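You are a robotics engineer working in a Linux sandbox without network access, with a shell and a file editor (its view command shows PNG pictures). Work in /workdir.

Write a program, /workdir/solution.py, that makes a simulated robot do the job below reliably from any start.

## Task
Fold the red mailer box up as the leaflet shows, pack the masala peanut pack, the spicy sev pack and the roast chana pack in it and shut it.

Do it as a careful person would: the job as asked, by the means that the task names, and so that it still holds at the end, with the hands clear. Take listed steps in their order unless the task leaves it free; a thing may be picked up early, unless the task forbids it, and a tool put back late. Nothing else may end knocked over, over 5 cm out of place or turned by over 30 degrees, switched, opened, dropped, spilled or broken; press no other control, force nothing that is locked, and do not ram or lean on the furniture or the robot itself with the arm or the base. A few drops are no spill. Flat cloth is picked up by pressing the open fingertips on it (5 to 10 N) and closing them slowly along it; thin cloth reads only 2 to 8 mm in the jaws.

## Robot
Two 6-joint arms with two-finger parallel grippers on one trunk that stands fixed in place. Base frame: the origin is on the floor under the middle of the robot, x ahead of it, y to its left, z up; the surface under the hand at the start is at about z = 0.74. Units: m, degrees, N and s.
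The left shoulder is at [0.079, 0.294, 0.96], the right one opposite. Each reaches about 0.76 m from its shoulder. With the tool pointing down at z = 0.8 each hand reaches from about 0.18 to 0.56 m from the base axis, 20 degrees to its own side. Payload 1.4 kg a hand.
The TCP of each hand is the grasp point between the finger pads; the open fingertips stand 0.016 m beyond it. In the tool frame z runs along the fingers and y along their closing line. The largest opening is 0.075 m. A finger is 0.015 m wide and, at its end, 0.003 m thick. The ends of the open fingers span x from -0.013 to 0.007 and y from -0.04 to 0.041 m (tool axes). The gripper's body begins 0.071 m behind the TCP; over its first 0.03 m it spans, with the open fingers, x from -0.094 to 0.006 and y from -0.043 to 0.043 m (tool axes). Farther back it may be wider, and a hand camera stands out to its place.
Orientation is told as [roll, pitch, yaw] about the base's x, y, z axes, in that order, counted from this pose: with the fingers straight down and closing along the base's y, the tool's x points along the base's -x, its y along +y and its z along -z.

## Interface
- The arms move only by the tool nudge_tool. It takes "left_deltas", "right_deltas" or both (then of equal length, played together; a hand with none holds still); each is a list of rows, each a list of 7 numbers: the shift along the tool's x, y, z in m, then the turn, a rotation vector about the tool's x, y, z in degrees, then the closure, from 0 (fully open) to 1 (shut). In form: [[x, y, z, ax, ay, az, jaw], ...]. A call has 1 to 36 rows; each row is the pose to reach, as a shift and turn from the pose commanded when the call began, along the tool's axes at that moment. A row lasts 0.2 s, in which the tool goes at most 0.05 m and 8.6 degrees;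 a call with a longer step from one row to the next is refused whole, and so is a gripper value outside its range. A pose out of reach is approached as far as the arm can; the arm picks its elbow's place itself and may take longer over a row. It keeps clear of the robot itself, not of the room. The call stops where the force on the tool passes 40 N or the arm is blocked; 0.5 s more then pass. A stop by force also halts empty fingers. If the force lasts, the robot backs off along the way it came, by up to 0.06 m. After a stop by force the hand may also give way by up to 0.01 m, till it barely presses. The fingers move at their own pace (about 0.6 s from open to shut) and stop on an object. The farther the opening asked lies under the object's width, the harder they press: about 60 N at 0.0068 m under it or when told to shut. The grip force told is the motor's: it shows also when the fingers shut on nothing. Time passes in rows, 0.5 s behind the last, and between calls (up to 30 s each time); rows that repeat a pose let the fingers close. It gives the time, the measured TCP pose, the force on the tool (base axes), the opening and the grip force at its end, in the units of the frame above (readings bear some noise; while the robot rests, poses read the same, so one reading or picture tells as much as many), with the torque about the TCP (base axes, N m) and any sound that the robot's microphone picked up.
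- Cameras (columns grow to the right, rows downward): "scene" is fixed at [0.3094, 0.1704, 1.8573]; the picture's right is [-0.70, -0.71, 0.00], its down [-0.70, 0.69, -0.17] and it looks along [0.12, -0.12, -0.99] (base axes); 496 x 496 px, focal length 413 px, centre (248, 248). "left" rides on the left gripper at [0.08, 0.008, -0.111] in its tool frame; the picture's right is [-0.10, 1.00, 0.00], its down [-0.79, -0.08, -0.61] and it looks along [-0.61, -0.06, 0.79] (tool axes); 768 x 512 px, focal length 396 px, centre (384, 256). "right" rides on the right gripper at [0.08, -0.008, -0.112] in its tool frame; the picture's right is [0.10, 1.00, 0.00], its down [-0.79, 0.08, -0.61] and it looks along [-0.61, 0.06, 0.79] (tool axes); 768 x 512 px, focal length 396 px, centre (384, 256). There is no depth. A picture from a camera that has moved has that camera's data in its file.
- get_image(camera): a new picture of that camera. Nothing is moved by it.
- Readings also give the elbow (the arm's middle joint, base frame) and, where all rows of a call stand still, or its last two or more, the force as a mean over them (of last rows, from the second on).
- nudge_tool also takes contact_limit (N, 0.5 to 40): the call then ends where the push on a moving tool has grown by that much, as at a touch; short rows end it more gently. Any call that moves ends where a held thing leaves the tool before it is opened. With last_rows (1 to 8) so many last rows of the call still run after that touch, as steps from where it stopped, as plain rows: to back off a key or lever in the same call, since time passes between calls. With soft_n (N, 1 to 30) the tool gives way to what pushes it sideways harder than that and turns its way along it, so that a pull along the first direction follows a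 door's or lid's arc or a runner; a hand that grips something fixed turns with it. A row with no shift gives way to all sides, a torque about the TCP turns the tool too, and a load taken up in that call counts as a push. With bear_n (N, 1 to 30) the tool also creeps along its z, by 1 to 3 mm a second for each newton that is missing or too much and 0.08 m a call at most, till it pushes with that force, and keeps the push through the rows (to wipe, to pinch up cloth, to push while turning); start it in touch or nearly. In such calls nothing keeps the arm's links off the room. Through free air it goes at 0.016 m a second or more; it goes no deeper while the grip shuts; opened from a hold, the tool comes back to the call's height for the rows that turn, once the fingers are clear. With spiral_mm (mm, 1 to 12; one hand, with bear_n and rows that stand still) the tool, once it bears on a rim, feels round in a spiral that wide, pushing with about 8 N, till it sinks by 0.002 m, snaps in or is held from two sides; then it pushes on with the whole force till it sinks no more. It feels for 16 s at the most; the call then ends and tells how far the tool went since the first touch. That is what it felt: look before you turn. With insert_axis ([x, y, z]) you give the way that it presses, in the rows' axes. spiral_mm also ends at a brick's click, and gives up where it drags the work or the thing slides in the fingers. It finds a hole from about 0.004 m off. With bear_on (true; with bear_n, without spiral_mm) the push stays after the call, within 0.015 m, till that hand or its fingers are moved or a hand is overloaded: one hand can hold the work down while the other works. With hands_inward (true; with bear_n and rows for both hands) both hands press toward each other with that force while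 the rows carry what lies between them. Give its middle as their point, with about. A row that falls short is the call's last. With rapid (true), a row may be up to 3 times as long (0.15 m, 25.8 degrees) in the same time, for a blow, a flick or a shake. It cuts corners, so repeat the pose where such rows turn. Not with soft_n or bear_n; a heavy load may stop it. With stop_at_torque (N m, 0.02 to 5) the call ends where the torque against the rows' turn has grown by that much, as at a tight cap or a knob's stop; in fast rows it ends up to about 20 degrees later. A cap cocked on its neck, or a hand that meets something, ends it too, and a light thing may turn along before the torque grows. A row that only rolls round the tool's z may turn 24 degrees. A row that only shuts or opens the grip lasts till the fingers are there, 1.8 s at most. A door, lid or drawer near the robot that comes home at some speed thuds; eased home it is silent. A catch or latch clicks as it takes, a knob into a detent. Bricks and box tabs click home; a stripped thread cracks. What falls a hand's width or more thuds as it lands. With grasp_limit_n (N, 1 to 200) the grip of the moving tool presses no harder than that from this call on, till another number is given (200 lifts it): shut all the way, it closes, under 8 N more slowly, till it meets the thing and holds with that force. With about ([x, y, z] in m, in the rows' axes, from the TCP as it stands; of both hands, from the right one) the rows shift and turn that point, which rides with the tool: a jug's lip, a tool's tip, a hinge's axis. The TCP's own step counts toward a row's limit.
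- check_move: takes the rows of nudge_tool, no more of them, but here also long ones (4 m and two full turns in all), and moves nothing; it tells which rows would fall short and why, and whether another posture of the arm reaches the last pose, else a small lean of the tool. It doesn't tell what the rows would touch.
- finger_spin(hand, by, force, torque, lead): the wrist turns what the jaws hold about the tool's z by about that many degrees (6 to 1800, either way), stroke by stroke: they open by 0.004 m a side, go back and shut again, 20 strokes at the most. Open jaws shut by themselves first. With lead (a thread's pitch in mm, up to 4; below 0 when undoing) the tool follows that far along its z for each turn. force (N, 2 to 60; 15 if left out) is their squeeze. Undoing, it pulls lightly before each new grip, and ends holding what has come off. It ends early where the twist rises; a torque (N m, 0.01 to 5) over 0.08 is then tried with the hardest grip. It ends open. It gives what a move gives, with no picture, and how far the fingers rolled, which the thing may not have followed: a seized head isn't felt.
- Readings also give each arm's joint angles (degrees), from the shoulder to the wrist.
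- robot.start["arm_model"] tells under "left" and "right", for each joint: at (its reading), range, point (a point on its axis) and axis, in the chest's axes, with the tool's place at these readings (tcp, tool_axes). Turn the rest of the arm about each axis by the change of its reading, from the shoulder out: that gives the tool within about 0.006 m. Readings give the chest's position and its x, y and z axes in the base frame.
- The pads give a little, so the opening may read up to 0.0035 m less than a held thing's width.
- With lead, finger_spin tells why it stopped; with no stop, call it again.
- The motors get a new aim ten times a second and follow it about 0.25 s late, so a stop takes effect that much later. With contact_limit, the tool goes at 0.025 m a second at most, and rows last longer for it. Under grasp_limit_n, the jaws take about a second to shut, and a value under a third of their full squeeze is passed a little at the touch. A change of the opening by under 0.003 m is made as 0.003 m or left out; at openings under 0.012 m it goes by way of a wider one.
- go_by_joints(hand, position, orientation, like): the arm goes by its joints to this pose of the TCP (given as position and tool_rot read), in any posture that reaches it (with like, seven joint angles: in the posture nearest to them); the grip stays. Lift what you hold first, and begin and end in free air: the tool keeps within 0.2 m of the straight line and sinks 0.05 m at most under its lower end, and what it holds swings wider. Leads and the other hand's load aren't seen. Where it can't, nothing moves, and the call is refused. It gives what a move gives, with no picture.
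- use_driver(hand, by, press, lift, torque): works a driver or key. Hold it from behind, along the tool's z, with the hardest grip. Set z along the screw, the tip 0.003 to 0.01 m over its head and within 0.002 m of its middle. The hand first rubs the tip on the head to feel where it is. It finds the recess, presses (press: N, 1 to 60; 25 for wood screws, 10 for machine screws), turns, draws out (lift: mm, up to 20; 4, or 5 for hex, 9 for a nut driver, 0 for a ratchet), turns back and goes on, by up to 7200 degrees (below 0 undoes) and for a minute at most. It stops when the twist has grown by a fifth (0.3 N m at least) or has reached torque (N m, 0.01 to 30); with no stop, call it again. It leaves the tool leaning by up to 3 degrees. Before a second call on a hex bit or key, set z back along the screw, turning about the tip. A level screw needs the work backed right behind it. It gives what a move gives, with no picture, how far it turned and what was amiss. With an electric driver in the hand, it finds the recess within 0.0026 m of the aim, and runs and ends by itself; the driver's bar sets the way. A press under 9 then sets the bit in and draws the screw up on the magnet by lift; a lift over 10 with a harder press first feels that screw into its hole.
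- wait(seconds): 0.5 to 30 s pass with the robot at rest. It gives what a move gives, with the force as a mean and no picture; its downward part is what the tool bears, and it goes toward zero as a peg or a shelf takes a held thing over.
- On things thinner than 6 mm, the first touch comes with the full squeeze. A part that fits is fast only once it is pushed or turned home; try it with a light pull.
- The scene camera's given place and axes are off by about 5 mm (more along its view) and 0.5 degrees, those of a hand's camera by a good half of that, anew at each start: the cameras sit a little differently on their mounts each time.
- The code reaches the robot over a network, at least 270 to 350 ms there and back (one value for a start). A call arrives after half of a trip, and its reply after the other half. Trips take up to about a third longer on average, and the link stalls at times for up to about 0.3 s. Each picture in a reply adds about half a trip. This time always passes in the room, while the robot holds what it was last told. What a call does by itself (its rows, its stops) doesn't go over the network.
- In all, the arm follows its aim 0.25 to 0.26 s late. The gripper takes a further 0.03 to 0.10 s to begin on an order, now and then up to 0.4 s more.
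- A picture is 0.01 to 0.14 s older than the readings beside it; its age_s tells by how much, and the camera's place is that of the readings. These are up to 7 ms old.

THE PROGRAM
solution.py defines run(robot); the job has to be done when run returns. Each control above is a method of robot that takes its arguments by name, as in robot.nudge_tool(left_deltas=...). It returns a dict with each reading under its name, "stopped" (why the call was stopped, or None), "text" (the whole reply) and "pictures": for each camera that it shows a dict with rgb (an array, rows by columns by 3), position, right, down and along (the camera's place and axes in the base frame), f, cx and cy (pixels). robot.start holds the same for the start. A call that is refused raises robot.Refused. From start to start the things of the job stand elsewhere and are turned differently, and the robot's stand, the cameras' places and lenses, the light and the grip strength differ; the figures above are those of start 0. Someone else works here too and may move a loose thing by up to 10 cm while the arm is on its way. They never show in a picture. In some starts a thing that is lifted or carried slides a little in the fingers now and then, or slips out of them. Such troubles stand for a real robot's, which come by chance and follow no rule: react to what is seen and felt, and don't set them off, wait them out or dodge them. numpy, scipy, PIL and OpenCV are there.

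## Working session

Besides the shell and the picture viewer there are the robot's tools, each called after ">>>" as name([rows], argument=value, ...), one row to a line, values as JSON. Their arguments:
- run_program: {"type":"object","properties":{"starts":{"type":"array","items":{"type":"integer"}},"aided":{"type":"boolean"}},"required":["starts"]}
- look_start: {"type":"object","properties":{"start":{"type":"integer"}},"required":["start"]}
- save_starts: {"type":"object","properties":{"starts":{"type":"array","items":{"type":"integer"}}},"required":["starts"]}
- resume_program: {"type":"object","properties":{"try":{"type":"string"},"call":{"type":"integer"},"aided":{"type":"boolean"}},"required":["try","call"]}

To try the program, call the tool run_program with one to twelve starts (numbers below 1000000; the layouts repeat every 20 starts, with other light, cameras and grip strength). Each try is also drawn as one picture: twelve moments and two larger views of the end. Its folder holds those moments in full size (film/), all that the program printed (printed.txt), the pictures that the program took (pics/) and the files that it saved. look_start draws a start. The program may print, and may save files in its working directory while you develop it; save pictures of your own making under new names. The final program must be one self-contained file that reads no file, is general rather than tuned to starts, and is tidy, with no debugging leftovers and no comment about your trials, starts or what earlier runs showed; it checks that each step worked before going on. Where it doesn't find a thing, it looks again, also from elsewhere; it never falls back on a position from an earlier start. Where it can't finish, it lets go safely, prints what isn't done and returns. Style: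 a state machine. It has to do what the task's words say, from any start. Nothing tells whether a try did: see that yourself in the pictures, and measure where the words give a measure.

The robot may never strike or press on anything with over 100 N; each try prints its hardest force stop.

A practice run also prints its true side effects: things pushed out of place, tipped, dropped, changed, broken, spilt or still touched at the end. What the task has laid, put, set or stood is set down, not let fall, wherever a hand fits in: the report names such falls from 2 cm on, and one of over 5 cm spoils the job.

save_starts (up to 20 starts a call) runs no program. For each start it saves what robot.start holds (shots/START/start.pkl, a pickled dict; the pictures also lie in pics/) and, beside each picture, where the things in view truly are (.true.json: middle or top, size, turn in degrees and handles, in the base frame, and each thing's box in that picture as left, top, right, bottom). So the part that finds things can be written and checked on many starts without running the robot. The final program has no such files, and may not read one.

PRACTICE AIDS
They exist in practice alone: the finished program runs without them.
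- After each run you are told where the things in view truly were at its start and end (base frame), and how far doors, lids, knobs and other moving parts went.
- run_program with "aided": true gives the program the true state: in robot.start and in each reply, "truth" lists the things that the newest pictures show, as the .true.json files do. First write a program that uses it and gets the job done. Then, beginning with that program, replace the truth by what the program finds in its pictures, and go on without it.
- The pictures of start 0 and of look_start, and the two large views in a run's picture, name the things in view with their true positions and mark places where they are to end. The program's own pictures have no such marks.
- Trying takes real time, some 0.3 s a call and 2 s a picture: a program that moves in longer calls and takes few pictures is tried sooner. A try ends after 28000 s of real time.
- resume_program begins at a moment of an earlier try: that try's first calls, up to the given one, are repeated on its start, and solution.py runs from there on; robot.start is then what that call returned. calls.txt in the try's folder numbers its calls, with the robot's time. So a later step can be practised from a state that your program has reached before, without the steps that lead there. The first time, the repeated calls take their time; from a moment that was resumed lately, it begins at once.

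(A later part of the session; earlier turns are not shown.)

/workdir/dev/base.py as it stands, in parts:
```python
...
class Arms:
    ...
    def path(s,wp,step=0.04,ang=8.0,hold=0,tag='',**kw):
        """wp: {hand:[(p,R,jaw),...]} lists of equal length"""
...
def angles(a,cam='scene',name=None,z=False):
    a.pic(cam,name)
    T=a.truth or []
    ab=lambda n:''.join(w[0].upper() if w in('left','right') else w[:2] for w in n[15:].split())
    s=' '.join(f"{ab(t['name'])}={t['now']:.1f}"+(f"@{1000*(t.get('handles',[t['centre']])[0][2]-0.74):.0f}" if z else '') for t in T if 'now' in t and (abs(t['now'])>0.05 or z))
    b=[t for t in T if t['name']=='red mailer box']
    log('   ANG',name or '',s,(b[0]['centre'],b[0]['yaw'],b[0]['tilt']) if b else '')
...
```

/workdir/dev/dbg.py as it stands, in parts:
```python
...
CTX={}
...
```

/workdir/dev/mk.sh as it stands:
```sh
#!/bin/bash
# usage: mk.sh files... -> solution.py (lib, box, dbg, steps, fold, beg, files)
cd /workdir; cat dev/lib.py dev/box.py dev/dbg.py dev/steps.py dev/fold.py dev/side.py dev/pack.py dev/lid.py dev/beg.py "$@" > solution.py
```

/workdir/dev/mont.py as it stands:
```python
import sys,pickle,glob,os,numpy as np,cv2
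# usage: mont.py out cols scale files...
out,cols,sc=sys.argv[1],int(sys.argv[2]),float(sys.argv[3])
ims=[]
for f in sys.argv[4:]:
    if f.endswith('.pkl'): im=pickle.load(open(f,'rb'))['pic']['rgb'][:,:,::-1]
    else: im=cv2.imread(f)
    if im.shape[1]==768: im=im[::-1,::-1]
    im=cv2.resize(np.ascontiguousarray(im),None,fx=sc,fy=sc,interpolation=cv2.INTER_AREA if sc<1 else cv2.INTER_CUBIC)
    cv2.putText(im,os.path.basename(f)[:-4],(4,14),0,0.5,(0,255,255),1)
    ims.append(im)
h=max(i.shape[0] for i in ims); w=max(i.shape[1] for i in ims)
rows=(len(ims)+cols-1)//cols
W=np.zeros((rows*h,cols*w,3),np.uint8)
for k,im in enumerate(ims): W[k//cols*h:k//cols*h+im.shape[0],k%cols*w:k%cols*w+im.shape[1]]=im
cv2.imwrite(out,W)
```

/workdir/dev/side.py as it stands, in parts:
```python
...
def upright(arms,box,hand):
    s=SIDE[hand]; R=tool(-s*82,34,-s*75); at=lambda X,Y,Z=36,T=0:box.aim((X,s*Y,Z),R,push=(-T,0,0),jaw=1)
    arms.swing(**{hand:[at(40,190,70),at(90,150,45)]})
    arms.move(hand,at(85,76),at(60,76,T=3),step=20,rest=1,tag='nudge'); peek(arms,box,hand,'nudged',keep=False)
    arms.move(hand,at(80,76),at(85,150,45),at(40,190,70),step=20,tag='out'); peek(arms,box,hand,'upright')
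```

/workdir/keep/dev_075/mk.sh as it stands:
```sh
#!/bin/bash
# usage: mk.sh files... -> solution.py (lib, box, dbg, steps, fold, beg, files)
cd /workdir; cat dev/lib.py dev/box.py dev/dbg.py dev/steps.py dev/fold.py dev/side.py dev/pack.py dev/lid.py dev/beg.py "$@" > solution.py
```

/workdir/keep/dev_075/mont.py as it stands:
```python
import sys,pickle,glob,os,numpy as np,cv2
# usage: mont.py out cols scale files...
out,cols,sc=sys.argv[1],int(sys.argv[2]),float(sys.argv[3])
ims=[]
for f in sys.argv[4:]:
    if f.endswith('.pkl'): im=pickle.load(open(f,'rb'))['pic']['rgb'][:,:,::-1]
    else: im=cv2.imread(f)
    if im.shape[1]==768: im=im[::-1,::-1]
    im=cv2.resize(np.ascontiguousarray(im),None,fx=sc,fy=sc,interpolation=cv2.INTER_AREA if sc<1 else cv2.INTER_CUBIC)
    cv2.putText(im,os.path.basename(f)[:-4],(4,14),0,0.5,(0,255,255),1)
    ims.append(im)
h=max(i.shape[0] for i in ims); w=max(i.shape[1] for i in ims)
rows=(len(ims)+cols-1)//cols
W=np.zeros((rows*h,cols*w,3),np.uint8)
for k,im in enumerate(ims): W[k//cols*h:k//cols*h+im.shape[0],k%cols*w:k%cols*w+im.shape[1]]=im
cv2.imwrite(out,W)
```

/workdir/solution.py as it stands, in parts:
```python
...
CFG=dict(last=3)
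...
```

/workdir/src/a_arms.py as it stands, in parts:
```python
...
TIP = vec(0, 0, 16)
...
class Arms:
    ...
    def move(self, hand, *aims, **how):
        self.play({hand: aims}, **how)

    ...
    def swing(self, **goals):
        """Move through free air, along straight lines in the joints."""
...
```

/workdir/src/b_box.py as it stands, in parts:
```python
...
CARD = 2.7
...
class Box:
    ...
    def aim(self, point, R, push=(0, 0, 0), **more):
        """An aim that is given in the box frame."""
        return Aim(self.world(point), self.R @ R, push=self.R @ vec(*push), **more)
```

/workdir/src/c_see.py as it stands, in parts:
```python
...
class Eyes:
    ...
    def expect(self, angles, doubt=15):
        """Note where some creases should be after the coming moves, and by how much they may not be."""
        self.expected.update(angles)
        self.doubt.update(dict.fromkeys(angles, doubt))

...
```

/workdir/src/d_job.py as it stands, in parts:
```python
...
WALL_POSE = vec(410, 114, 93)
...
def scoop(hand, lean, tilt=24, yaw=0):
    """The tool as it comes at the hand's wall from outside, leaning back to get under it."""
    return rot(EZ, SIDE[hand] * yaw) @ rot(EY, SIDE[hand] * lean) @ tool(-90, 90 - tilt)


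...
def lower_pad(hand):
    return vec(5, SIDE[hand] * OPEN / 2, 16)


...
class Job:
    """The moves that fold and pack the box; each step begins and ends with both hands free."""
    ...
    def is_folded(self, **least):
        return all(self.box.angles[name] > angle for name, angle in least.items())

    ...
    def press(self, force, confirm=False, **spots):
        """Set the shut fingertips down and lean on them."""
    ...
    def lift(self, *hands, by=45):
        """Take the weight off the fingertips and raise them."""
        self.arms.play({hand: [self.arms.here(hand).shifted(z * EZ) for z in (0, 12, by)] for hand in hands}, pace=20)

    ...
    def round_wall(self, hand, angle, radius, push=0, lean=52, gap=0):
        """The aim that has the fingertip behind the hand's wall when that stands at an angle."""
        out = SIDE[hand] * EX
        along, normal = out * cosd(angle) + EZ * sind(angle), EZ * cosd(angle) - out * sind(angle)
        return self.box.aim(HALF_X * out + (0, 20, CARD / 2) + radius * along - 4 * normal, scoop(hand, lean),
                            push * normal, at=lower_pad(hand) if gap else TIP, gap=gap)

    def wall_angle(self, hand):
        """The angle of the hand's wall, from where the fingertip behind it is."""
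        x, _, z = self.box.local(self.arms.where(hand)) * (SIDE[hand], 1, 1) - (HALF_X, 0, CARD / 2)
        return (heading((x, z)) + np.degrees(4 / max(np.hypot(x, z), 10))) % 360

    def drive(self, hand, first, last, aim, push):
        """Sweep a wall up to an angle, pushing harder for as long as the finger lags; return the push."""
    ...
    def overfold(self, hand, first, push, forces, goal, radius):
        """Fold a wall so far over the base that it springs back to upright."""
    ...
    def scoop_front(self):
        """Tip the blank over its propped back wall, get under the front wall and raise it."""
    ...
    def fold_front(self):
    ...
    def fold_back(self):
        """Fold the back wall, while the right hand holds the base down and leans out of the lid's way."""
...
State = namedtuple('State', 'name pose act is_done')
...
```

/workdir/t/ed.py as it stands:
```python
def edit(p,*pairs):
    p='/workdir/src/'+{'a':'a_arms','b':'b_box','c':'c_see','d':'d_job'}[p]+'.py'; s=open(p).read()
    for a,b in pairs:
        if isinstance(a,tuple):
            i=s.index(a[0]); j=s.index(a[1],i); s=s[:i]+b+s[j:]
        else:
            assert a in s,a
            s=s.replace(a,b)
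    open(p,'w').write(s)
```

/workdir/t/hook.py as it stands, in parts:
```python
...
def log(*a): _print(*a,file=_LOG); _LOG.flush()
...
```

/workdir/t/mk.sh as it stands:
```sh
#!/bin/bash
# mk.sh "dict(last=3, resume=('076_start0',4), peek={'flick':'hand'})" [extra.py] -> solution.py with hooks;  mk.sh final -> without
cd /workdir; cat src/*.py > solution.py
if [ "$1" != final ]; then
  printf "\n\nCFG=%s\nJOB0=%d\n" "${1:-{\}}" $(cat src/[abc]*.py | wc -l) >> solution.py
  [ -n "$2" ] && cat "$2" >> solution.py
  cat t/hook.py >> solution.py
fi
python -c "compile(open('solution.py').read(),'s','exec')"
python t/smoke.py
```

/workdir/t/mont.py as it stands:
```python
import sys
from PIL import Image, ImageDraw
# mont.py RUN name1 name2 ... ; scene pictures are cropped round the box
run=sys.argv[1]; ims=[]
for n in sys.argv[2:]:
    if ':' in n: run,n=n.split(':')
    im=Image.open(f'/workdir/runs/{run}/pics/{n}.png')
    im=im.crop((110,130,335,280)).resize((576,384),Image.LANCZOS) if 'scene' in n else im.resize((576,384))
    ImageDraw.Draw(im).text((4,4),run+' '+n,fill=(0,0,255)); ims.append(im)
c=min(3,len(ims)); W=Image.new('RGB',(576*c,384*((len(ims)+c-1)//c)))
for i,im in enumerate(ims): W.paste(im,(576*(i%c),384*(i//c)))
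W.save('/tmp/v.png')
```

```bash
cd /workdir && cat t/hook.py
```

```text
# ================================================================= development hooks (not in the final file)
import inspect as _inspect, pickle as _pickle, time as _time, traceback as _tb
np.set_printoptions(precision=1,suppress=True,linewidth=250)
_LOG=open('log.txt','w'); CTX={'n':0,'truth':{},'lags':[],'looks':[]}
_print=print
def log(*a): _print(*a,file=_LOG); _LOG.flush()
TN={'front wall':'front','back wall':'back','lid':'lid','tuck flap':'tuck'}
for _s in HANDS:
    for _a,_b in(('front ear','front ear'),('back ear','back ear'),('outer wall','outer'),('wall top','top'),('inner wall','inner'),('lid wing','wing')): TN[f'{_s} {_a}']=f'{_s} {_b}'
SHORT={n:(n.split()[0][0].upper()+''.join(w[0] for w in n.split()[1:]) if ' ' in n else n) for n in CREASES}
def _tag():
    f=_inspect.currentframe().f_back.f_back; out=[]
    while f:
        if f.f_code.co_qualname.startswith('Job.') and '<' not in f.f_code.co_qualname: out.append(f'{f.f_code.co_name}:{f.f_lineno-JOB0}')
        f=f.f_back
    return '/'.join(out[:2])
class Counted:
    def __init__(s,robot): s._r=robot
    def __getattr__(s,k):
        v=getattr(s._r,k)
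        if k in('start','Refused'): return v
        def call(**a):
            CTX['n']+=1; r=v(**a)
            if k=='get_image':
                CTX['truth'].update({t['name']:t for t in r.get('truth') or []})
            else:
                CTX['truth']={}
                ex={k:v for k,v in r.items() if not any(k==h+'_'+x for h in HANDS for x in ('position','tool_rot','wrist_force','wrist_torque','grip_width','grip_force','joint angles','elbow')) and k not in('text','time','truth','pictures','chest position','chest axes') and 'allow a turn' not in k and 'mean force' not in k and k!='stops so far' and v}
                if ex: log('  !',CTX['n'],_tag(),str(ex)[:260])
            return r
        return call
def true_box():
    T=CTX['truth']; ang={TN[n[15:]]:t['now'] for n,t in T.items() if 'now' in t}; b=T.get('red mailer box'); box=CTX['job'].box
    return ang,(vec(b['centre'][0]*1000,b['centre'][1]*1000,box.pose[2]+(b['yaw']+90-box.pose[2]+90)%180-90,b['tilt']) if b else None)
def peek(cam='scene',tag=''):
    if not CFG.get('aided',1): return
    CTX['job'].eyes.robot.get_image(camera=cam); ang,b=true_box()
    packs=' '.join(f"{n[:4]}{(rot(EZ,-b[2])@(vec(*t['centre'])*1000-vec(b[0],b[1],TABLE))).round().astype(int)}{(t['yaw']-b[2]+45)%90-45:.0f}" for n,t in CTX['truth'].items() if n in TINTS and b is not None and CFG.get('packs'))
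    log('  SEE',f"#{CTX['n']}",tag,b,' '.join(f'{SHORT[k]}{v:.0f}' for k,v in ang.items() if abs(v)>.6),packs)
_play,_look,_take,_fit,_jaws=Arms.play,Eyes.look,Eyes.take,Eyes.fit,Arms.jaws
def play(self,paths,**o):
    tag=_tag(); before={h:read_joints(self.reading,h) for h in HANDS}; sent=dict(self.sent); rows={h:self.rows(h,a,o.get('pace',40),o.get('bend',8)) for h,a in paths.items()}
    try: return _play(self,paths,**o)
    finally:
        box=CTX['job'].box; free=_inspect.currentframe().f_back.f_code.co_name=='swing'
        for h in paths:
            w=self.where(h); e=box.R.T@(w-self.aim[h].point); q,qc=read_joints(self.reading,h),inverse(h,*self.sent[h])
            CTX['lags'].append(dict(hand=h,tag=tag,free=free,q=q,before=before[h],path=np.array([inverse(h,*sent[h])]+[inverse(h,p,R) for p,R,_ in rows[h]]),push=self.aim[h].push,F=self.reading[h+'_wrist_force'],qi=inverse(h,*read_pose(self.reading,h))))
            log(f"{'s' if free else 'm'} #{CTX['n']} {tag} {h[0]} at{box.local(w).round().astype(int)} e{e.round().astype(int)} w{self.width(h):.0f}")
        for k,cam in CFG.get('peek',{}).items():
            if not free and tag.startswith(k): peek(cam if cam!='hand' else list(paths)[0],tag)
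def jaws(self,hand,*a):
    r=_jaws(self,hand,*a); log(f"j #{CTX['n']} {_tag()} {hand[0]} {a} w{self.width(hand):.1f}"); return r
def take(self,camera):
    v=_take(self,camera); v.n=CTX['n']; return v
def fit(self,views,prior,spread):
    r=_fit(self,views,prior,spread); CTX['match']=CTX.get('match','')+f' {r[0]:.2f}'
    CTX['looks'].append(dict(views=[(v.n,v.camera,{k:x for k,x in v.reading.items() if k not in('pictures','arm_model','truth','text')}) for v in views],prior=prior,spread=spread,cov=self.covariance,state=r.state,match=r.match,truth=true_box(),tag=_tag())); return r
def look(self,*c,**k):
    CTX['match']=''; unsure=[n for n,d in self.doubt.items() if d>3.01]
    try: return _look(self,*c,**k)
    finally:
        ang,b=true_box(); A=self.box.angles
        s=' '.join(f'{SHORT[n]}{A[n]:.0f}'+(f'({ang[n]:.0f})' if n in ang and abs(ang[n]-A[n])>2 else '')+(f'~{self.doubt[n]:.0f}' if self.doubt[n]>3.5 else '') for n in CREASES if n in unsure or n in ang and abs(ang[n]-A[n])>5)
        log(f"L #{CTX['n']} {_tag()} {''.join(x[0] for x in c)}{CTX['match']} {self.box.pose.round().astype(int)}",'' if b is None else f'd{self.box.pose-b[:3]}'+(f' tilt{b[3]}' if b[3] else ''),s)
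Arms.play,Eyes.look,Eyes.take,Eyes.fit,Arms.jaws=play,look,take,fit,jaws
_pib=pack_in_box
def pack_in_box(*a):
    r=_pib(*a); log('  PLACE',a[0][:4],r and np.round(r)); return r
def _dump(job):
    plain=lambda o:{k:v for k,v in vars(o).items() if k not in('robot','arms','box','eyes','views','taken_at')}
    a=plain(job.arms); a['aim']={h:vars(x) for h,x in a['aim'].items()}; a['reading']={k:v for k,v in a['reading'].items() if k not in('pictures','arm_model')}
    return dict(n=CTX['n'],arms=a,box=plain(job.box),eyes=plain(job.eyes),job=plain(job))
_init,_run,_bring=Job.__init__,run,Job.bring_box
INDEX={s.name:k for k,s in enumerate(s for s in STATES if 'again' not in s.name)}
def init(self,robot):
    _init(self,robot); CTX['job']=self
    if CFG.get('resume'):
        d=_pickle.load(open('/workdir/runs/%s/state%s.pkl'%CFG['resume'][:2],'rb')); CTX['n']=d['n']; K=CFG['resume'][-1]
        self.found,self.creased,self.packed=K>0,K>11,set(list(TINTS)[:max(0,K-12)])
        for o,k in((self.arms,'arms'),(self.box,'box'),(self.eyes,'eyes'),(self,'job')): vars(o).update(d[k])
        self.arms.aim={h:Aim(**x) for h,x in self.arms.aim.items()}; exec(CFG.get('set',''))
def bring(job,pose):
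    name=_inspect.currentframe().f_back.f_locals['state'].name; k=INDEX.get(name,-1); seen=CTX.setdefault('dumped',Counter())
    log(f"== {k if k>=0 else 99} {name} #{CTX['n']} t{job.arms.reading['time']:.0f} real{_time.time()-T0:.0f}")
    _pickle.dump(_dump(job),open(f"state{k if k>=0 else 99}{'_%d'%seen[k] if seen[k] else ''}.pkl",'wb')); seen[k]+=1
    if k>CFG.get('last',99): raise StopIteration
    _bring(job,pose)
Job.__init__,Job.bring_box=init,bring
def print(*a): log('  PRINT',*a); _print(*a)
T0=_time.time()
if CFG.get('resume'): STATES=([s for s in STATES if INDEX.get(s.name)==CFG['resume'][-1]][0]._replace(is_done=lambda job:True),)+STATES
TRIES=CFG.get('tries',TRIES)
def run(robot):
    try: _run(Counted(robot)); log('END')
    except StopIteration: log('STOP')
    except Exception: log(_tb.format_exc()); raise
    finally:
        j=CTX['job']; log(f"t{j.arms.reading['time']:.0f} real{_time.time()-T0:.0f} calls{CTX['n']} off",j.arms.offset['left'],j.arms.offset['right'])
        _pickle.dump({k:CTX[k] for k in('lags','looks')},open('data.pkl','wb'))
```

```bash
cd /workdir && sed -n '/^class Arms/,$p' src/a_arms.py
```

```text
class Arms:
    """Moves the two soft arms by aims in true room coordinates."""

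    def __init__(self, robot):
        self.robot, self.reading = robot, robot.start
        self.offset = {hand: np.zeros(6) for hand in HANDS}
        self.sent = {hand: read_pose(self.reading, hand) for hand in HANDS}
        self.gap = {hand: min(OPEN, self.width(hand)) for hand in HANDS}
        self.aim = {hand: Aim(*self.sent[hand], at=(0, 0, 0)) for hand in HANDS}
        self.unsure, self.clicks = set(HANDS), 0

    def width(self, hand):
        return self.reading[hand + '_grip_width'] * 1000

    def here(self, hand, **changes):
        """The hand's last aim, moved to where the hand has got to and without a push."""
        p, R = true_pose(self.reading, hand, self.offset[hand])
        return self.aim[hand].but(**{'point': p + R @ self.aim[hand].at, 'push': (0, 0, 0), **changes})

    def where(self, hand):
        return self.here(hand).point

    def joints(self, hand, aim):
        """Joint angles for an aim; at a joint's limit the tool leans so as to keep to the point."""
        low, high = JOINT_LOW + self.offset[hand], JOINT_HIGH + self.offset[hand]
        low[2] = 20
        q = inverse(hand, aim.tcp, aim.R)
        if np.all((low < q) & (q < high)):
            return q

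        def miss(q):
            p, R = forward(hand, q)[:2]
            return np.r_[p + R @ aim.at - aim.point, 0.5 * turn_of(R @ aim.R.T)]

        best = least_squares(miss, np.clip(q, low + 1, high - 1), bounds=(low, high), xtol=1e-4)
        if np.linalg.norm(best.fun[3:]) > 0.5 * 20:
            raise Trouble(f'the {hand} hand cannot reach {aim.point.round()}')
        return best.x

    def command(self, hand, aim):
        """The pose to ask for, so that the joints give way to the aim under its push."""
        q = self.joints(hand, aim)
        _, _, points, axes = forward(hand, q)
        give = np.degrees(np.cross(axes, aim.point - points) @ aim.push / JOINT_STIFFNESS)
        return forward(hand, np.clip(q + give - self.offset[hand], JOINT_LOW, JOINT_HIGH))[:2]

    def rows(self, hand, aims, pace, bend):
        """The poses and openings, row by row, that lead through the aims."""
        rows = [(*self.sent[hand], self.gap[hand])]
        for aim in aims:
            (p0, R0, gap), (p, R) = rows[-1], self.command(hand, aim)
            count = max(1, np.linalg.norm(p - p0) / (aim.pace or pace), np.linalg.norm(turn_of(R0.T @ R)) / bend)
            rows += between(rows[-1], (p, R, gap if aim.gap is None else aim.gap), int(np.ceil(count)))
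        return rows[1:]

    def play(self, paths, pace=40, bend=8, rest=0, **options):
        """Take the hands through their aims side by side."""
        rows = {hand: self.rows(hand, aims, pace, bend) for hand, aims in paths.items()}
        self.aim.update({hand: aims[-1] for hand, aims in paths.items()})
        count = max(map(len, rows.values())) + rest
        self.send({hand: path + path[-1:] * (count - len(path)) for hand, path in rows.items()}, **options)

    def nudge(self, rows, **options):
        """Make one call of the rows, and return why it was stopped, if it was."""
        deltas = {}
        for hand, path in rows.items():
            p0, R0 = self.sent[hand]
            deltas[hand + '_deltas'] = [
                np.r_[R0.T @ (p - p0) / 1000, turn_of(R0.T @ R), np.clip(1 - gap / OPEN, 0, 1)].tolist()
                for p, R, gap in path]
        try:
            self.reading = self.robot.nudge_tool(**deltas, **options)
        except self.robot.Refused as refusal:
            raise Trouble(f'a move was refused: {refusal}')
        self.clicks += str(self.reading.get('heard')).count('click')
        misses = re.findall(r'short by ([\d.]+) m and ([\d.]+) degrees', self.reading['text'])
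        if misses:
            self.unsure |= set(rows)
        too_far = any(float(way) > 0.02 or float(angle) > 8 for way, angle in misses)
        return self.reading['stopped'] or 'a pose is out of reach' * too_far

    def send(self, rows, holding=False, **options):
        """Send rows; a stop is trouble, unless card merely slid from between the fingers."""
        while count := min(MOST_ROWS, *map(len, rows.values())):
            stop = self.nudge({hand: path[:count] for hand, path in rows.items()}, **options)
            slid = 'left the tool' in stop and not holding and re.search(r'row (\d+)', stop)
            if slid:
                count, holding = max(1, int(slid[1])), True
            for hand, path in rows.items():
                *self.sent[hand], self.gap[hand] = path[count - 1]
                rows[hand] = path[count:]
            if stop:
                meant, self.sent = self.sent, {hand: read_pose(self.reading, hand) for hand in HANDS}
                self.unsure |= set(HANDS)
                if not slid:
                    raise Trouble(stop)
                for hand in sorted(HANDS, key=rows.__contains__):
                    self.resume(hand, meant[hand])

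    def resume(self, hand, pose):
        """A stop takes the push off both hands; give one its command back."""
        count = 3 + int(np.linalg.norm(pose[0] - self.sent[hand][0]) / 12)
        self.send({hand: between((*self.sent[hand], self.gap[hand]), (*pose, self.gap[hand]), count)}, holding=True)

    def move(self, hand, *aims, **how):
        self.play({hand: aims}, **how)

    def jaws(self, hand, gap, force=200):
        """Open or shut the fingers where they are, and wait for them."""
        self.send({hand: [(*self.sent[hand], gap)]}, grasp_limit_n=force)

    def settle(self, hand):
        """Command the pose that the hand has, so that later shifts count from a known pose."""
        p, R = read_pose(self.reading, hand)
        angles = Rotation.from_matrix(R @ DOWN).as_euler('xyz', degrees=True)
        try:
            self.reading = self.robot.go_by_joints(
                hand=hand, position=(p / 1000).tolist(), orientation=angles.tolist(),
                like=list(self.reading[hand + '_joint angles']))
        except self.robot.Refused:
            return
        self.sent[hand] = p, R
        self.unsure.discard(hand)

    def swing(self, **goals):
        """Move through free air, along straight lines in the joints."""
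        paths = {}
        for hand, aims in goals.items():
            if hand in self.unsure:
                self.settle(hand)
            q0, paths[hand] = inverse(hand, *self.sent[hand]) + self.offset[hand], []
            for aim in aims:
                q, (p0, R0) = self.joints(hand, aim), forward(hand, q0)[:2]
                n = int(np.ceil(max(1, np.linalg.norm(aim.tcp - p0) / 38, np.abs(q - q0).max() / 10,
                                    np.linalg.norm(turn_of(R0.T @ aim.R)) / 7.4)))
                paths[hand] += [Aim(*forward(hand, q0 + (q - q0) * k / n)[:2], (0, 0, 0), gap=aim.gap)
                                for k in range(1, n)] + [aim]
                q0 = q
        self.play(paths, pace=49, bend=8.5)
```

```bash
cd /workdir && python t/mont.py 134_start105 124_scene 140_scene 159_scene 120_right 142_right 161_right
```

```text
(no output)
```

View /tmp/v.png

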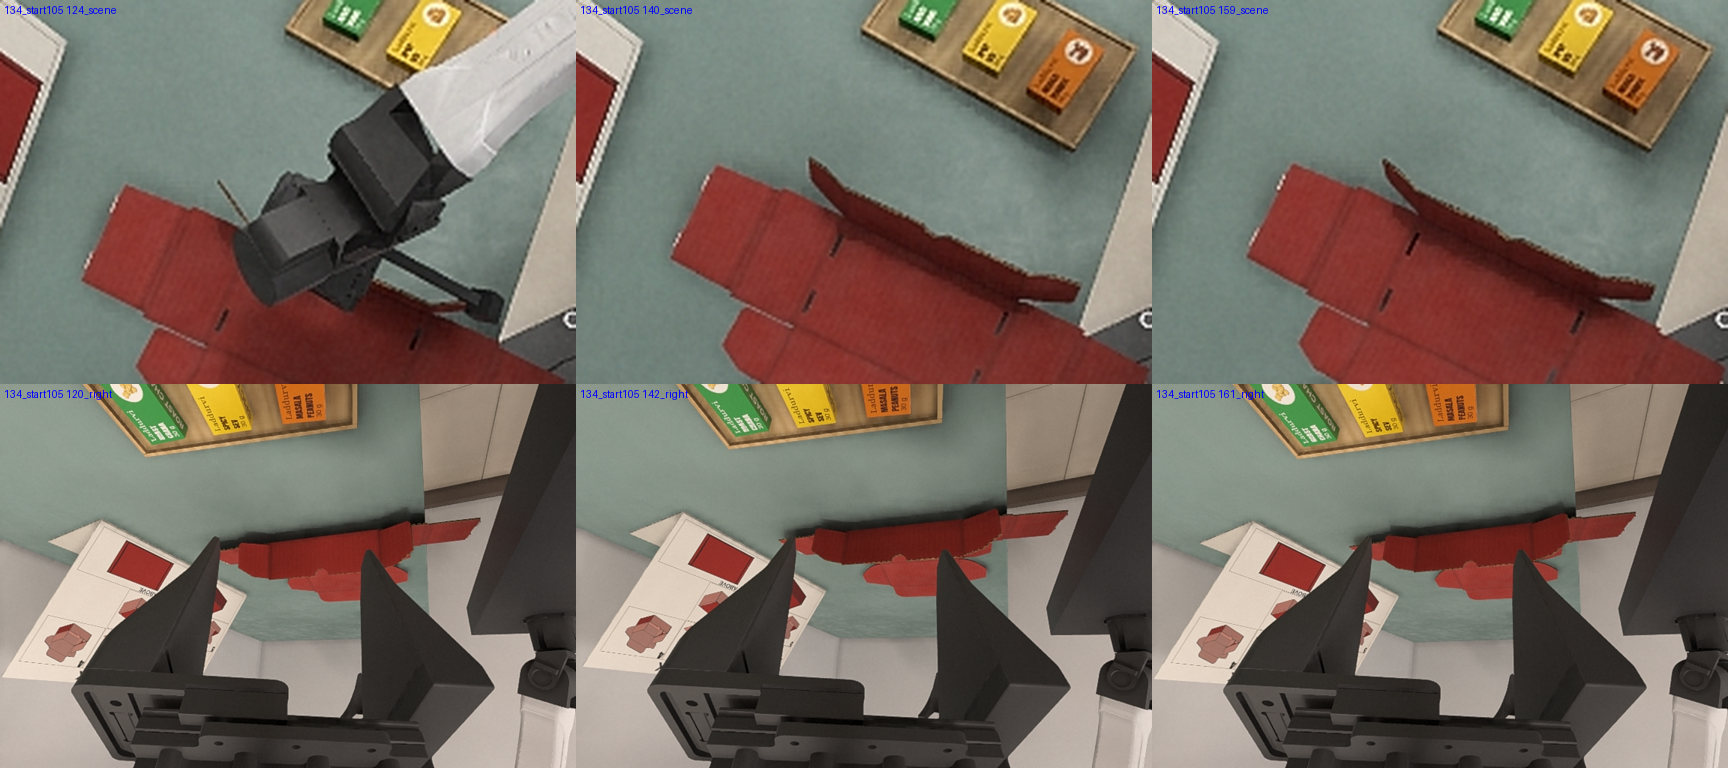

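```bash
cd /workdir && python - <<'E'
s=open('t/hook.py').read()
s=s.replace("""        for o,k in((self.arms,'arms'),""","""        if CFG.get('fresh'): CTX['n']=CFG['fresh']; d['arms']={'offset':d['arms']['offset'],'aim':{h:vars(x) for h,x in self.arms.aim.items()}}; log('START',robot.start.get('text','')[:900])
        for o,k in((self.arms,'arms'),""")
open('t/hook.py','w').write(s)
E
t/mk.sh "dict(last=2,tries=2,resume=('135_start105',3,2),fresh=114,peek={'drive':'scene','overfold':'scene','fold_front':'scene'},set='''self.eyes.expect({'front': 66, 'left front ear': -15, 'right front ear': -15}, 12); self.inspect(slip=15)''')"
```

```text
smoke ok
```

>>> resume_program(try="134_start105", call=114, aided=true)

```text
start 105: the program ran to its end; ended at 296 s after 50 calls; force stops 1, the hardest at 40 N; side effects: none; picture: runs/136_start105/film.png
truly, at the start (base frame, m): red mailer box middle [0.392, 0.181, 0.741], turned -56.0 degrees; masala peanut pack middle [0.332, -0.187, 0.757], turned -105.0 degrees; red mailer box inside top [0.396, 0.183, 0.743], turned -56.0 degrees; spicy sev pack middle [0.407, -0.203, 0.757], turned -102.0 degrees; roast chana pack middle [0.481, -0.218, 0.757], turned -99.0 degrees; red mailer box front wall middle [0.319, 0.132, 0.741], turned to 0.0 degrees (shut 90.0, open 0.0); pack tray middle [0.407, -0.203, 0.747], turned -102.0 degrees; red mailer box right front ear middle [0.384, 0.037, 0.741], turned to -0.0 degrees (shut 90.0, open 0.0); red mailer box right outer wall middle [0.463, 0.076, 0.741], turned to -0.0 degrees (shut 90.0, open 0.0); red mailer box left front ear middle [0.256, 0.228, 0.741], turned to -0.0 degrees (shut 90.0, open 0.0); red mailer box right wall top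 middle [0.483, 0.047, 0.741], turned to 0.0 degrees (shut 90.0, open 0.0); red mailer box left outer wall middle [0.322, 0.286, 0.741], turned to -0.0 degrees (shut 90.0, open 0.0); red mailer box back wall middle [0.467, 0.231, 0.741], turned to -0.0 degrees (shut 90.0, open 0.0); red mailer box right inner wall middle [0.502, 0.017, 0.741], turned to 0.0 degrees (shut 90.0, open 0.0); red mailer box right back ear middle [0.529, 0.134, 0.741], turned to 0.0 degrees (shut 90.0, open 0.0); red mailer box left wall top middle [0.302, 0.315, 0.741], turned to 0.0 degrees (shut 90.0, open 0.0)
truly, at the end (base frame, m): red mailer box middle [0.398, 0.096, 0.753], turned -6.0 degrees; masala peanut pack middle [0.332, -0.187, 0.757], turned -105.0 degrees; red mailer box inside top [0.399, 0.1, 0.754], turned -6.0 degrees; spicy sev pack middle [0.407, -0.203, 0.757], turned -102.0 degrees; roast chana pack middle [0.481, -0.218, 0.757], turned -99.0 degrees; red mailer box tuck flap middle [0.426, 0.353, 0.758], turned to 1.2 degrees (shut 90.0, open 0.0); pack tray middle [0.407, -0.203, 0.747], turned -102.0 degrees; red mailer box lid middle [0.417, 0.27, 0.748], turned to 6.6 degrees (shut 90.0, open 0.0); red mailer box left lid wing middle [0.312, 0.282, 0.748], turned to 0.1 degrees (shut 90.0, open 0.0); red mailer box right lid wing middle [0.522, 0.259, 0.748], turned to 0.1 degrees (shut 90.0, open 0.0); red mailer box left front ear middle [0.278, 0.042, 0.795], turned to -22.9 degrees (shut 90.0, open 0.0); red mailer box front wall middle [0.392, 0.04, 0.796], turned to 75.8 degrees (shut 90.0, open 0.0); red mailer box back wall middle [0.408, 0.184, 0.742], turned to 11.3 degrees (shut 90.0, open 0.0); red mailer box left back ear middle [0.293, 0.195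, 0.742], turned to 0.1 degrees (shut 90.0, open 0.0); red mailer box right front ear middle [0.503, 0.018, 0.795], turned to -22.9 degrees (shut 90.0, open 0.0); red mailer box right back ear middle [0.522, 0.17, 0.742], turned to 0.1 degrees (shut 90.0, open 0.0)
truly, parts that move: red mailer box front wall turns from 90 (shut) to 0 (open) degrees: 0 at the start, 0 to 153.4 on the way, 75.8 at the end; red mailer box right front ear turns from 90 (shut) to 0 (open) degrees: -0 at the start, -48.9 to 0.1 on the way, -22.9 at the end; red mailer box right outer wall turns from 90 (shut) to 0 (open) degrees: -0 at the start, -0 to 0.9 on the way, 0 at the end; red mailer box left front ear turns from 90 (shut) to 0 (open) degrees: -0 at the start, -48.9 to 0.1 on the way, -22.9 at the end; red mailer box right wall top turns from 90 (shut) to 0 (open) degrees: 0 at the start, 0 to 0 on the way, -0 at the end; red mailer box left outer wall turns from 90 (shut) to 0 (open) degrees: -0 at the start, -0 to 1.1 on the way, 0.2 at the end; red mailer box back wall turns from 90 (shut) to 0 (open) degrees: -0 at the start, -0 to 38.4 on the way, 11.3 at the end; red mailer box right inner wall turns from 90 (shut) to 0 (open) degrees: 0 at the start, 0 to 0 on the way, 0 at the end
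Not done: fold the front wall, fold the back wall, close the left side, lock the left side, close the right side, lock the right side, fold the right wing, fold the left wing, fold the tuck flap, crease the tuck flap, pack the masala peanut pack, pack the spicy sev pack, pack the roast chana pack, shut the lid
```

```bash
cd /workdir && grep -v "^[a-z_ ]*:" runs/136_start105/log.txt | cut -c1-220
```

```text
START time: 220.4
left joints allow a turn about the tool's z of: [20.0, -220.0]
right joints allow a turn about the tool's z of: [180.0, -70.0]
s #117 park:127/inspect:130 l at[319  40 204] e[ 1  1 -1] w75
s #117 park:127/inspect:130 r at[-338   53  206] e[ 0 -2  1] w75
L #120 inspect:134 slr 0.93 [402  99  84] d[5.5 0.1 0.2] tilt12.0 front72 Lfe-25(-23) Rfe-25(-23)
== 2 fold the front wall #120 t224 real205
s #121 press:147/fold_front:411 l at[21  8 50] e[ 1 -2  2] w0
L #123 confirm:137/press:149 sl 0.94 [402 100  84] d[5.5 0.7 0.1] tilt12.0 
m #124 press:150/fold_front:411 l at[20  8  5] e[ 1 -2  6] w0
m #125 press:153/fold_front:411 l at[22  9  3] e[ 2  0 -2] w0
m #126 press:153/fold_front:411 l at[26 11  0] e[ 3  3 -3] w0
s #127 fold_front:413 r at[-177   18   54] e[-1 -2  2] w0
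m #128 fold_front:416 r at[-114   21   20] e[-2  1  1] w0
  SEE #129 fold_front:416 [397.  97.  84.   0.] back12 front76 Lfe-23 lid7 Rfe-23 
m #130 drive:312/overfold:324 r at[-21  29  48] e[8 9 3] w0
  SEE #131 drive:312/overfold:324 [397.  97.  84.   0.] front76 back12 Lfe-23 lid7 Rfe-23 
m #132 overfold:326/fold_front:417 r at[-17  40  30] e[  5  20 -11] w0
  SEE #133 overfold:326/fold_front:417 [397.  97.  84.   0.] back12 front76 Lfe-23 lid7 Rfe-23 
m #134 overfold:326/fold_front:417 r at[-13  42   8] e[ -1  22 -19] w0
  SEE #135 overfold:326/fold_front:417 [397.  97.  84.   0.] back12 front76 Lfe-23 lid7 Rfe-23 
m #136 overfold:329/fold_front:417 r at[-129   19   83] e[ 2 -1  0] w0
  SEE #137 overfold:329/fold_front:417 [397.  96.  84.   0.] back12 front76 Lfe-23 lid7 Rfe-23 
m #138 lift:157/fold_front:418 l at[24 14 88] e[-2  3 -2] w0
s #139 park:127/inspect:130 l at[336  48 204] e[-1  0 -1] w75
s #139 park:127/inspect:130 r at[-320   40  203] e[ 0  0 -2] w75
L #142 inspect:134 slr 0.93 [402  98  84] d[ 5.4 -0.   0.2] tilt12.0 front77 Lfe-26(-23) Rfe-25(-23)
== 2 fold the front wall #142 t259 real243
s #143 press:147/fold_front:411 l at[21  8 50] e[ 1 -2  3] w0
L #145 confirm:137/press:149 sl 0.95 [402  99  84] d[5.5 0.5 0.1] tilt12.0 
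m #146 press:150/fold_front:411 l at[20  9  5] e[ 1 -1  6] w0
m #147 press:153/fold_front:411 l at[23  9  3] e[ 3  0 -2] w0
m #148 press:153/fold_front:411 l at[25 12  0] e[ 2  3 -3] w0
s #149 fold_front:413 r at[-176   17   54] e[-1 -3  1] w0
m #150 fold_front:416 r at[-114   21   20] e[-2  1  1] w0
  SEE #151 fold_front:416 [398.  95.  84.   0.] back11 front76 Lfe-23 lid7 Rfe-23 
m #152 drive:312/overfold:324 r at[-21  29  48] e[8 9 2] w0
  SEE #153 drive:312/overfold:324 [398.  95.  84.   0.] front76 back11 Lfe-23 lid7 Rfe-23 
m #154 overfold:326/fold_front:417 r at[-16  40  29] e[  5  20 -11] w0
  SEE #155 overfold:326/fold_front:417 [398.  95.  84.   0.] back11 front76 Lfe-23 lid7 Rfe-23 
m #156 overfold:326/fold_front:417 r at[-13  43   7] e[ -2  23 -20] w0
  SEE #157 overfold:326/fold_front:417 [398.  95.  84.   0.] back11 front76 Lfe-23 lid7 Rfe-23 
m #158 overfold:329/fold_front:417 r at[-129   19   83] e[ 1 -1  0] w0
  SEE #159 overfold:329/fold_front:417 [398.  95.  84.   0.] back11 front76 Lfe-23 lid7 Rfe-23 
m #160 lift:157/fold_front:418 l at[24 14 88] e[-1  2 -2] w0
s #161 park:127/inspect:130 l at[338  48 202] e[-1  0 -3] w75
s #161 park:127/inspect:130 r at[-318   41  203] e[ 1  2 -2] w75
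L #164 inspect:134 slr 0.92 [403  97  84] d[5.3 0.6 0.3] tilt11.0 front77 Lfe-26(-23) Rfe-26(-23)
  PRINT Not done: fold the front wall, fold the back wall, close the left side, lock the left side, close the right side, lock the right side, fold the right wing, fold the left wing, fold the tuck flap, crease the tuck 
END
t294 real282 calls164 off [ 0.7 -0.4  0.4 -0.8  1.9 -0.1] [ 1.6 -0.8  0.2 -3.5  1.7 -2.2]
```

```bash
cd /workdir && python - <<'E'
import sys; sys.path.insert(0,'t')
from ed import edit
edit('d',
("""    def overfold(self, hand, first, push, forces, goal, radius):
        \"\"\"Fold a wall so far over the base that it springs back to upright.\"\"\"
        def aim(angle, push, radius=52):
            return self.round_wall(hand, angle, radius, push, np.interp(angle, (90, 150), (52, 30)))

        self.drive(hand, first, 126, aim, push)
        for force in forces:
            self.arms.move(hand, aim(min(self.wall_angle(hand) + 5, 160), force, radius), pace=10)
""","""    def overfold(self, hand, first, push, forces, goal, radii):
        \"\"\"Fold a wall so far over the base that it springs back to upright: sweep it over, then press it down.\"\"\"
        def aim(angle, push, radius=radii[0]):
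            return self.round_wall(hand, angle, radius, push, np.interp(angle, (90, 150), (52, 30)))

        self.drive(hand, first, 126, aim, push)
        for force in forces:
            self.arms.move(hand, aim(min(self.wall_angle(hand) + 5, 160), force, radii[1]), pace=10)
"""),
("""        arms, box = self.arms, self.box
        if self.is_folded(front=25):
            push = 5.5
""","""        arms, box = self.arms, self.box
        if self.is_folded(front=25):
            push, radii = 5.5, (41, 49)  # unopposed at first, the finger runs wide and might pass over the wall
"""),
("""            push = self.scoop_front() - 1
""","""            push, radii = self.scoop_front() - 1, (52, 52)
"""),
("(10, 13, 16, 19, 22, 25), 154, 52)","(10, 13, 16, 19, 22, 25), 154, radii)"),
("(14, 19, 23, 26, 29, 32, 34), 163, 59)","(14, 19, 23, 26, 29, 32, 34), 163, (52, 59))"),
("""        self.press(22, right=box.aim((-18, 0, CARD), scoop('right', 0, 22)))
""","""        self.front_leans = True
        self.press(22, right=box.aim((-18, 0, CARD), scoop('right', 0, 22)))
"""),
("""        self.taken_at = None

    # ---- what has been seen and heard
""","""        self.front_leans, self.taken_at = False, None

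    # ---- what has been seen and heard
"""),
("""    def is_back_up(self):""","""    def is_front_up(self):
        \"\"\"Whether the front wall has been folded far enough; it leans out once a hand has held the base behind it.\"\"\"
        return self.is_folded(front=60 if self.front_leans else 79) or self.is_folded(back=50)

    def is_back_up(self):"""),
("""    State('fold the front wall', WALL_POSE, Job.fold_front,
          lambda job: job.is_folded(front=79) or job.is_folded(back=50)),
""","""    State('fold the front wall', WALL_POSE, Job.fold_front, Job.is_front_up),
"""))
E
t/mk.sh "dict(last=3,tries=2,resume=('135_start105',3,2),fresh=114,peek={'drive':'scene','overfold':'scene'},set='''self.eyes.expect({'front': 66, 'left front ear': -15, 'right front ear': -15}, 12); self.inspect(slip=15)''')"
```

```text
smoke ok
```

>>> resume_program(try="134_start105", call=114, aided=true)

```text
start 105: the program ran to its end; ended at 322 s after 66 calls; force stops 0; side effects: none; picture: runs/137_start105/film.png
truly, at the start (base frame, m): red mailer box middle [0.392, 0.181, 0.741], turned -56.0 degrees; masala peanut pack middle [0.332, -0.187, 0.757], turned -105.0 degrees; red mailer box inside top [0.396, 0.183, 0.743], turned -56.0 degrees; spicy sev pack middle [0.407, -0.203, 0.757], turned -102.0 degrees; roast chana pack middle [0.481, -0.218, 0.757], turned -99.0 degrees; red mailer box front wall middle [0.319, 0.132, 0.741], turned to 0.0 degrees (shut 90.0, open 0.0); pack tray middle [0.407, -0.203, 0.747], turned -102.0 degrees; red mailer box right front ear middle [0.384, 0.037, 0.741], turned to -0.0 degrees (shut 90.0, open 0.0); red mailer box right outer wall middle [0.463, 0.076, 0.741], turned to -0.0 degrees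 (shut 90.0, open 0.0); red mailer box left front ear middle [0.256, 0.228, 0.741], turned to -0.0 degrees (shut 90.0, open 0.0); red mailer box right wall top middle [0.483, 0.047, 0.741], turned to 0.0 degrees (shut 90.0, open 0.0); red mailer box left outer wall middle [0.322, 0.286, 0.741], turned to -0.0 degrees (shut 90.0, open 0.0); red mailer box back wall middle [0.467, 0.231, 0.741], turned to -0.0 degrees (shut 90.0, open 0.0); red mailer box right inner wall middle [0.502, 0.017, 0.741], turned to 0.0 degrees (shut 90.0, open 0.0); red mailer box right back ear middle [0.529, 0.134, 0.741], turned to 0.0 degrees (shut 90.0, open 0.0); red mailer box left wall top middle [0.302, 0.315, 0.741], turned to 0.0 degrees (shut 90.0, open 0.0)
truly, at the end (base frame, m): red mailer box middle [0.4, 0.102, 0.742], turned -6.0 degrees; masala peanut pack middle [0.332, -0.187, 0.757], turned -105.0 degrees; red mailer box inside top [0.4, 0.106, 0.743], turned -6.0 degrees; spicy sev pack middle [0.407, -0.203, 0.757], turned -102.0 degrees; roast chana pack middle [0.481, -0.218, 0.757], turned -99.0 degrees; red mailer box tuck flap middle [0.417, 0.251, 0.91], turned to -1.4 degrees (shut 90.0, open 0.0); pack tray middle [0.407, -0.203, 0.747], turned -102.0 degrees; red mailer box left lid wing middle [0.305, 0.207, 0.848], turned to 0.1 degrees (shut 90.0, open 0.0); red mailer box lid middle [0.41, 0.195, 0.848], turned to -40.7 degrees (shut 90.0, open 0.0); red mailer box right lid wing middle [0.516, 0.183, 0.848], turned to 0.1 degrees (shut 90.0, open 0.0); red mailer box left back ear middle [0.3, 0.187, 0.772], turned to -43.0 degrees (shut 90.0, open 0.0); red mailer box left front ear middle [0.279, 0.042, 0.769], turned to -20.3 degrees (shut 90.0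, open 0.0); red mailer box front wall middle [0.392, 0.037, 0.773], turned to 74.4 degrees (shut 90.0, open 0.0); red mailer box back wall middle [0.406, 0.158, 0.774], turned to 89.2 degrees (shut 90.0, open 0.0); red mailer box right front ear middle [0.504, 0.016, 0.769], turned to -20.3 degrees (shut 90.0, open 0.0); red mailer box right back ear middle [0.516, 0.163, 0.772], turned to -43.0 degrees (shut 90.0, open 0.0)
truly, parts that move: red mailer box front wall turns from 90 (shut) to 0 (open) degrees: 0 at the start, 0 to 159.3 on the way, 74.4 at the end; red mailer box right front ear turns from 90 (shut) to 0 (open) degrees: -0 at the start, -71.8 to -0 on the way, -20.3 at the end; red mailer box right outer wall turns from 90 (shut) to 0 (open) degrees: -0 at the start, -0 to 0.1 on the way, 0.1 at the end; red mailer box left front ear turns from 90 (shut) to 0 (open) degrees: -0 at the start, -71.8 to -0 on the way, -20.3 at the end; red mailer box right wall top turns from 90 (shut) to 0 (open) degrees: 0 at the start, 0 to 0 on the way, -0 at the end; red mailer box left outer wall turns from 90 (shut) to 0 (open) degrees: -0 at the start, -0 to 0.5 on the way, 0.1 at the end; red mailer box back wall turns from 90 (shut) to 0 (open) degrees: -0 at the start, -0 to 160.7 on the way, 89.2 at the end; red mailer box right inner wall turns from 90 (shut) to 0 (open) degrees: 0 at the start, 0 to 0 on the way, 0 at the end
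```

```bash
cd /workdir && grep "^==\|SEE\|^L\|overfold\|!\|PRINT" runs/137_start105/log.txt | cut -c1-170
```

```text
L #120 inspect:138 slr 0.93 [402  99  84] d[5.5 0.1 0.2] tilt12.0 front72 Lfe-25 Rfe-25(-23)
== 2 fold the front wall #120 t223 real6
L #123 confirm:141/press:153 sl 0.94 [402 100  84] d[5.5 0.7 0.1] tilt12.0 
m #129 drive:316/overfold:328 r at[-22  20  49] e[14  0 12] w0
  SEE #130 drive:316/overfold:328 [398.  96.  84.   0.] front130 back12 Lfe-23 lid7 Rfe-23 
m #131 overfold:330/fold_front:421 r at[-14  25  40] e[10  5  1] w0
  SEE #132 overfold:330/fold_front:421 [398.  96.  84.   0.] front142 back12 Lfe-23 Rfe-23 lid7 
m #133 overfold:330/fold_front:421 r at[-10  25  33] e[8 5 1] w0
  SEE #134 overfold:330/fold_front:421 [398.  96.  84.   0.] front150 back12 Lfe-44 Rfe-44 lid7 
m #135 overfold:330/fold_front:421 r at[-7 25 24] e[ 7  5 -2] w0
  SEE #136 overfold:330/fold_front:421 [397.  96.  84.   0.] front159 back12 Lfe-72 Rfe-72 lid7 
m #137 overfold:333/fold_front:421 r at[-130   19   82] e[ 1 -1 -1] w0
  SEE #138 overfold:333/fold_front:421 [397.  96.  84.   0.] back12 front91 Lfe-36 lid7 Rfe-36 
L #143 inspect:138 slr 0.91 [403  98  84] d[4.9 1.  0.2] tilt12.0 front90 Lfe-37 Rfe-22(-36)~9
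== 3 fold the back wall #143 t260 real49
L #147 confirm:141/hover:146 sr 0.93 [403  98  84] d[5.  0.7 0.2] tilt12.0 Rfe-26(-36)~7
L #154 fold_back:439 sl 0.94 [401  93  83] d[5.7 2.6 0.9] front66 Lfe-15(-12)~10 Rfe-15(-12)
m #159 drive:316/overfold:328 l at[28 22 46] e[-1  2  1] w0
  SEE #160 drive:316/overfold:328 [395.  90.  82.   0.] back123 front66 lid-13 Lfe-12 Rfe-12 tuck-3 
m #161 overfold:330/fold_back:448 l at[21 23 42] e[ 1  3 -6] w0
  SEE #162 overfold:330/fold_back:448 [395.  90.  82.   0.] back132 front66 lid-24 Lfe-12 Rfe-12 tuck-5 
m #163 overfold:330/fold_back:448 l at[16 24 36] e[ 2  4 -6] w0
  SEE #164 overfold:330/fold_back:448 [395.  90.  82.   0.] back139 front66 lid-34 Lbe-9 Lfe-12 Rfe-12 Rbe-9 tuck-5 
m #165 overfold:330/fold_back:448 l at[13 25 31] e[ 4  5 -5] w0
  SEE #166 overfold:330/fold_back:448 [395.  90.  82.   0.] back147 front65 lid-42 Lbe-27 Lfe-12 Rfe-12 Rbe-27 tuck-5 
m #167 overfold:330/fold_back:448 l at[ 9 27 22] e[ 5  7 -7] w0
  SEE #168 overfold:330/fold_back:448 [395.  90.  82.   0.] back159 front65 lid-52 Lbe-70 Lfe-12 Rbe-70 Rfe-12 tuck-5 
m #169 overfold:330/fold_back:448 l at[ 9 30 15] e[  7  10 -10] w0
  SEE #170 overfold:330/fold_back:448 [395.  90.  82.   0.] back161 front65 lid-53 Lfe-12 Rbe-76 Rfe-12 tuck-3 
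m #171 overfold:333/fold_back:448 l at[129  22  80] e[-1  2 -3] w0
  SEE #172 overfold:333/fold_back:448 [395.  90.  82.   0.] front65 back160 lid-52 Lbe-77 Lfe-12 Rbe-77 Rfe-12 tuck-3 
L #180 inspect:138 slr 0.96 0.72 0.80 0.77 0.46 0.76 0.95 [405 103  84] d[4.8 0.6 0. ] front75 back88 lid-39 Lfe-19 Lbe-44 Rfe-19 Rbe-45(-43)
== 4 close the left side #180 t321 real134
```

```bash
cd /workdir && python - <<'E'
import sys; sys.path.insert(0,'t')
from ed import edit
edit('d',
("""    def overfold(self, hand, first, push, forces, goal, radii):
        \"\"\"Fold a wall so far over the base that it springs back to upright: sweep it over, then press it down.\"\"\"
        def aim(angle, push, radius=radii[0]):
""","""    def overfold(self, hand, first, push, forces, goal, radius):
        \"\"\"Fold a wall so far over the base that it springs back to upright.\"\"\"
        def aim(angle, push, radius=52):
"""),
("force, radii[1]), pace=10)","force, radius), pace=10)"),
("163, (52, 59))","163, 59)"),
(("    def fold_front(self):","    def fold_back(self):"),'''    def fold_front(self):
        """Fold the front wall. The push begins only at the wall; unopposed it would lift the finger over the edge."""
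        arms, box, first = self.arms, self.box, self.box.angles['front']
        if first > 25:
            push = 5.5
            self.press(24, True, left=box.aim((20, 10, CARD), scoop('left', 36, 15)))
            self.eyes.expect({'front': 86, 'left front ear': -25, 'right front ear': -25})
            arms.swing(right=[self.round_wall('right', 25, 130)])
        else:
            push, first = self.scoop_front() - 1, 25
        arms.move('right', self.round_wall('right', 24, 95, lean=48), self.round_wall('right', 22, 58, lean=50),
                  *[self.round_wall('right', angle, 47, pace=18) for angle in np.arange(first, 25, -15)[::-1]])
        self.overfold('right', first, push, (10, 13, 16, 19, 22, 25), 154, 52)
        self.lift('left', by=90)

'''),
("""    def round_wall(self, hand, angle, radius, push=0, lean=52, gap=0):""","""    def round_wall(self, hand, angle, radius, push=0, lean=52, gap=0, **more):"""),
("at=lower_pad(hand) if gap else TIP, gap=gap)","at=lower_pad(hand) if gap else TIP, gap=gap, **more)"))
E
t/mk.sh "dict(last=2,tries=2,resume=('135_start105',3,2),fresh=114,peek={'drive':'scene','overfold':'scene','fold_front':'scene'},set='''self.eyes.expect({'front': 66, 'left front ear': -15, 'right front ear': -15}, 12); self.inspect(slip=15)''')"
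```

```text
smoke ok
```

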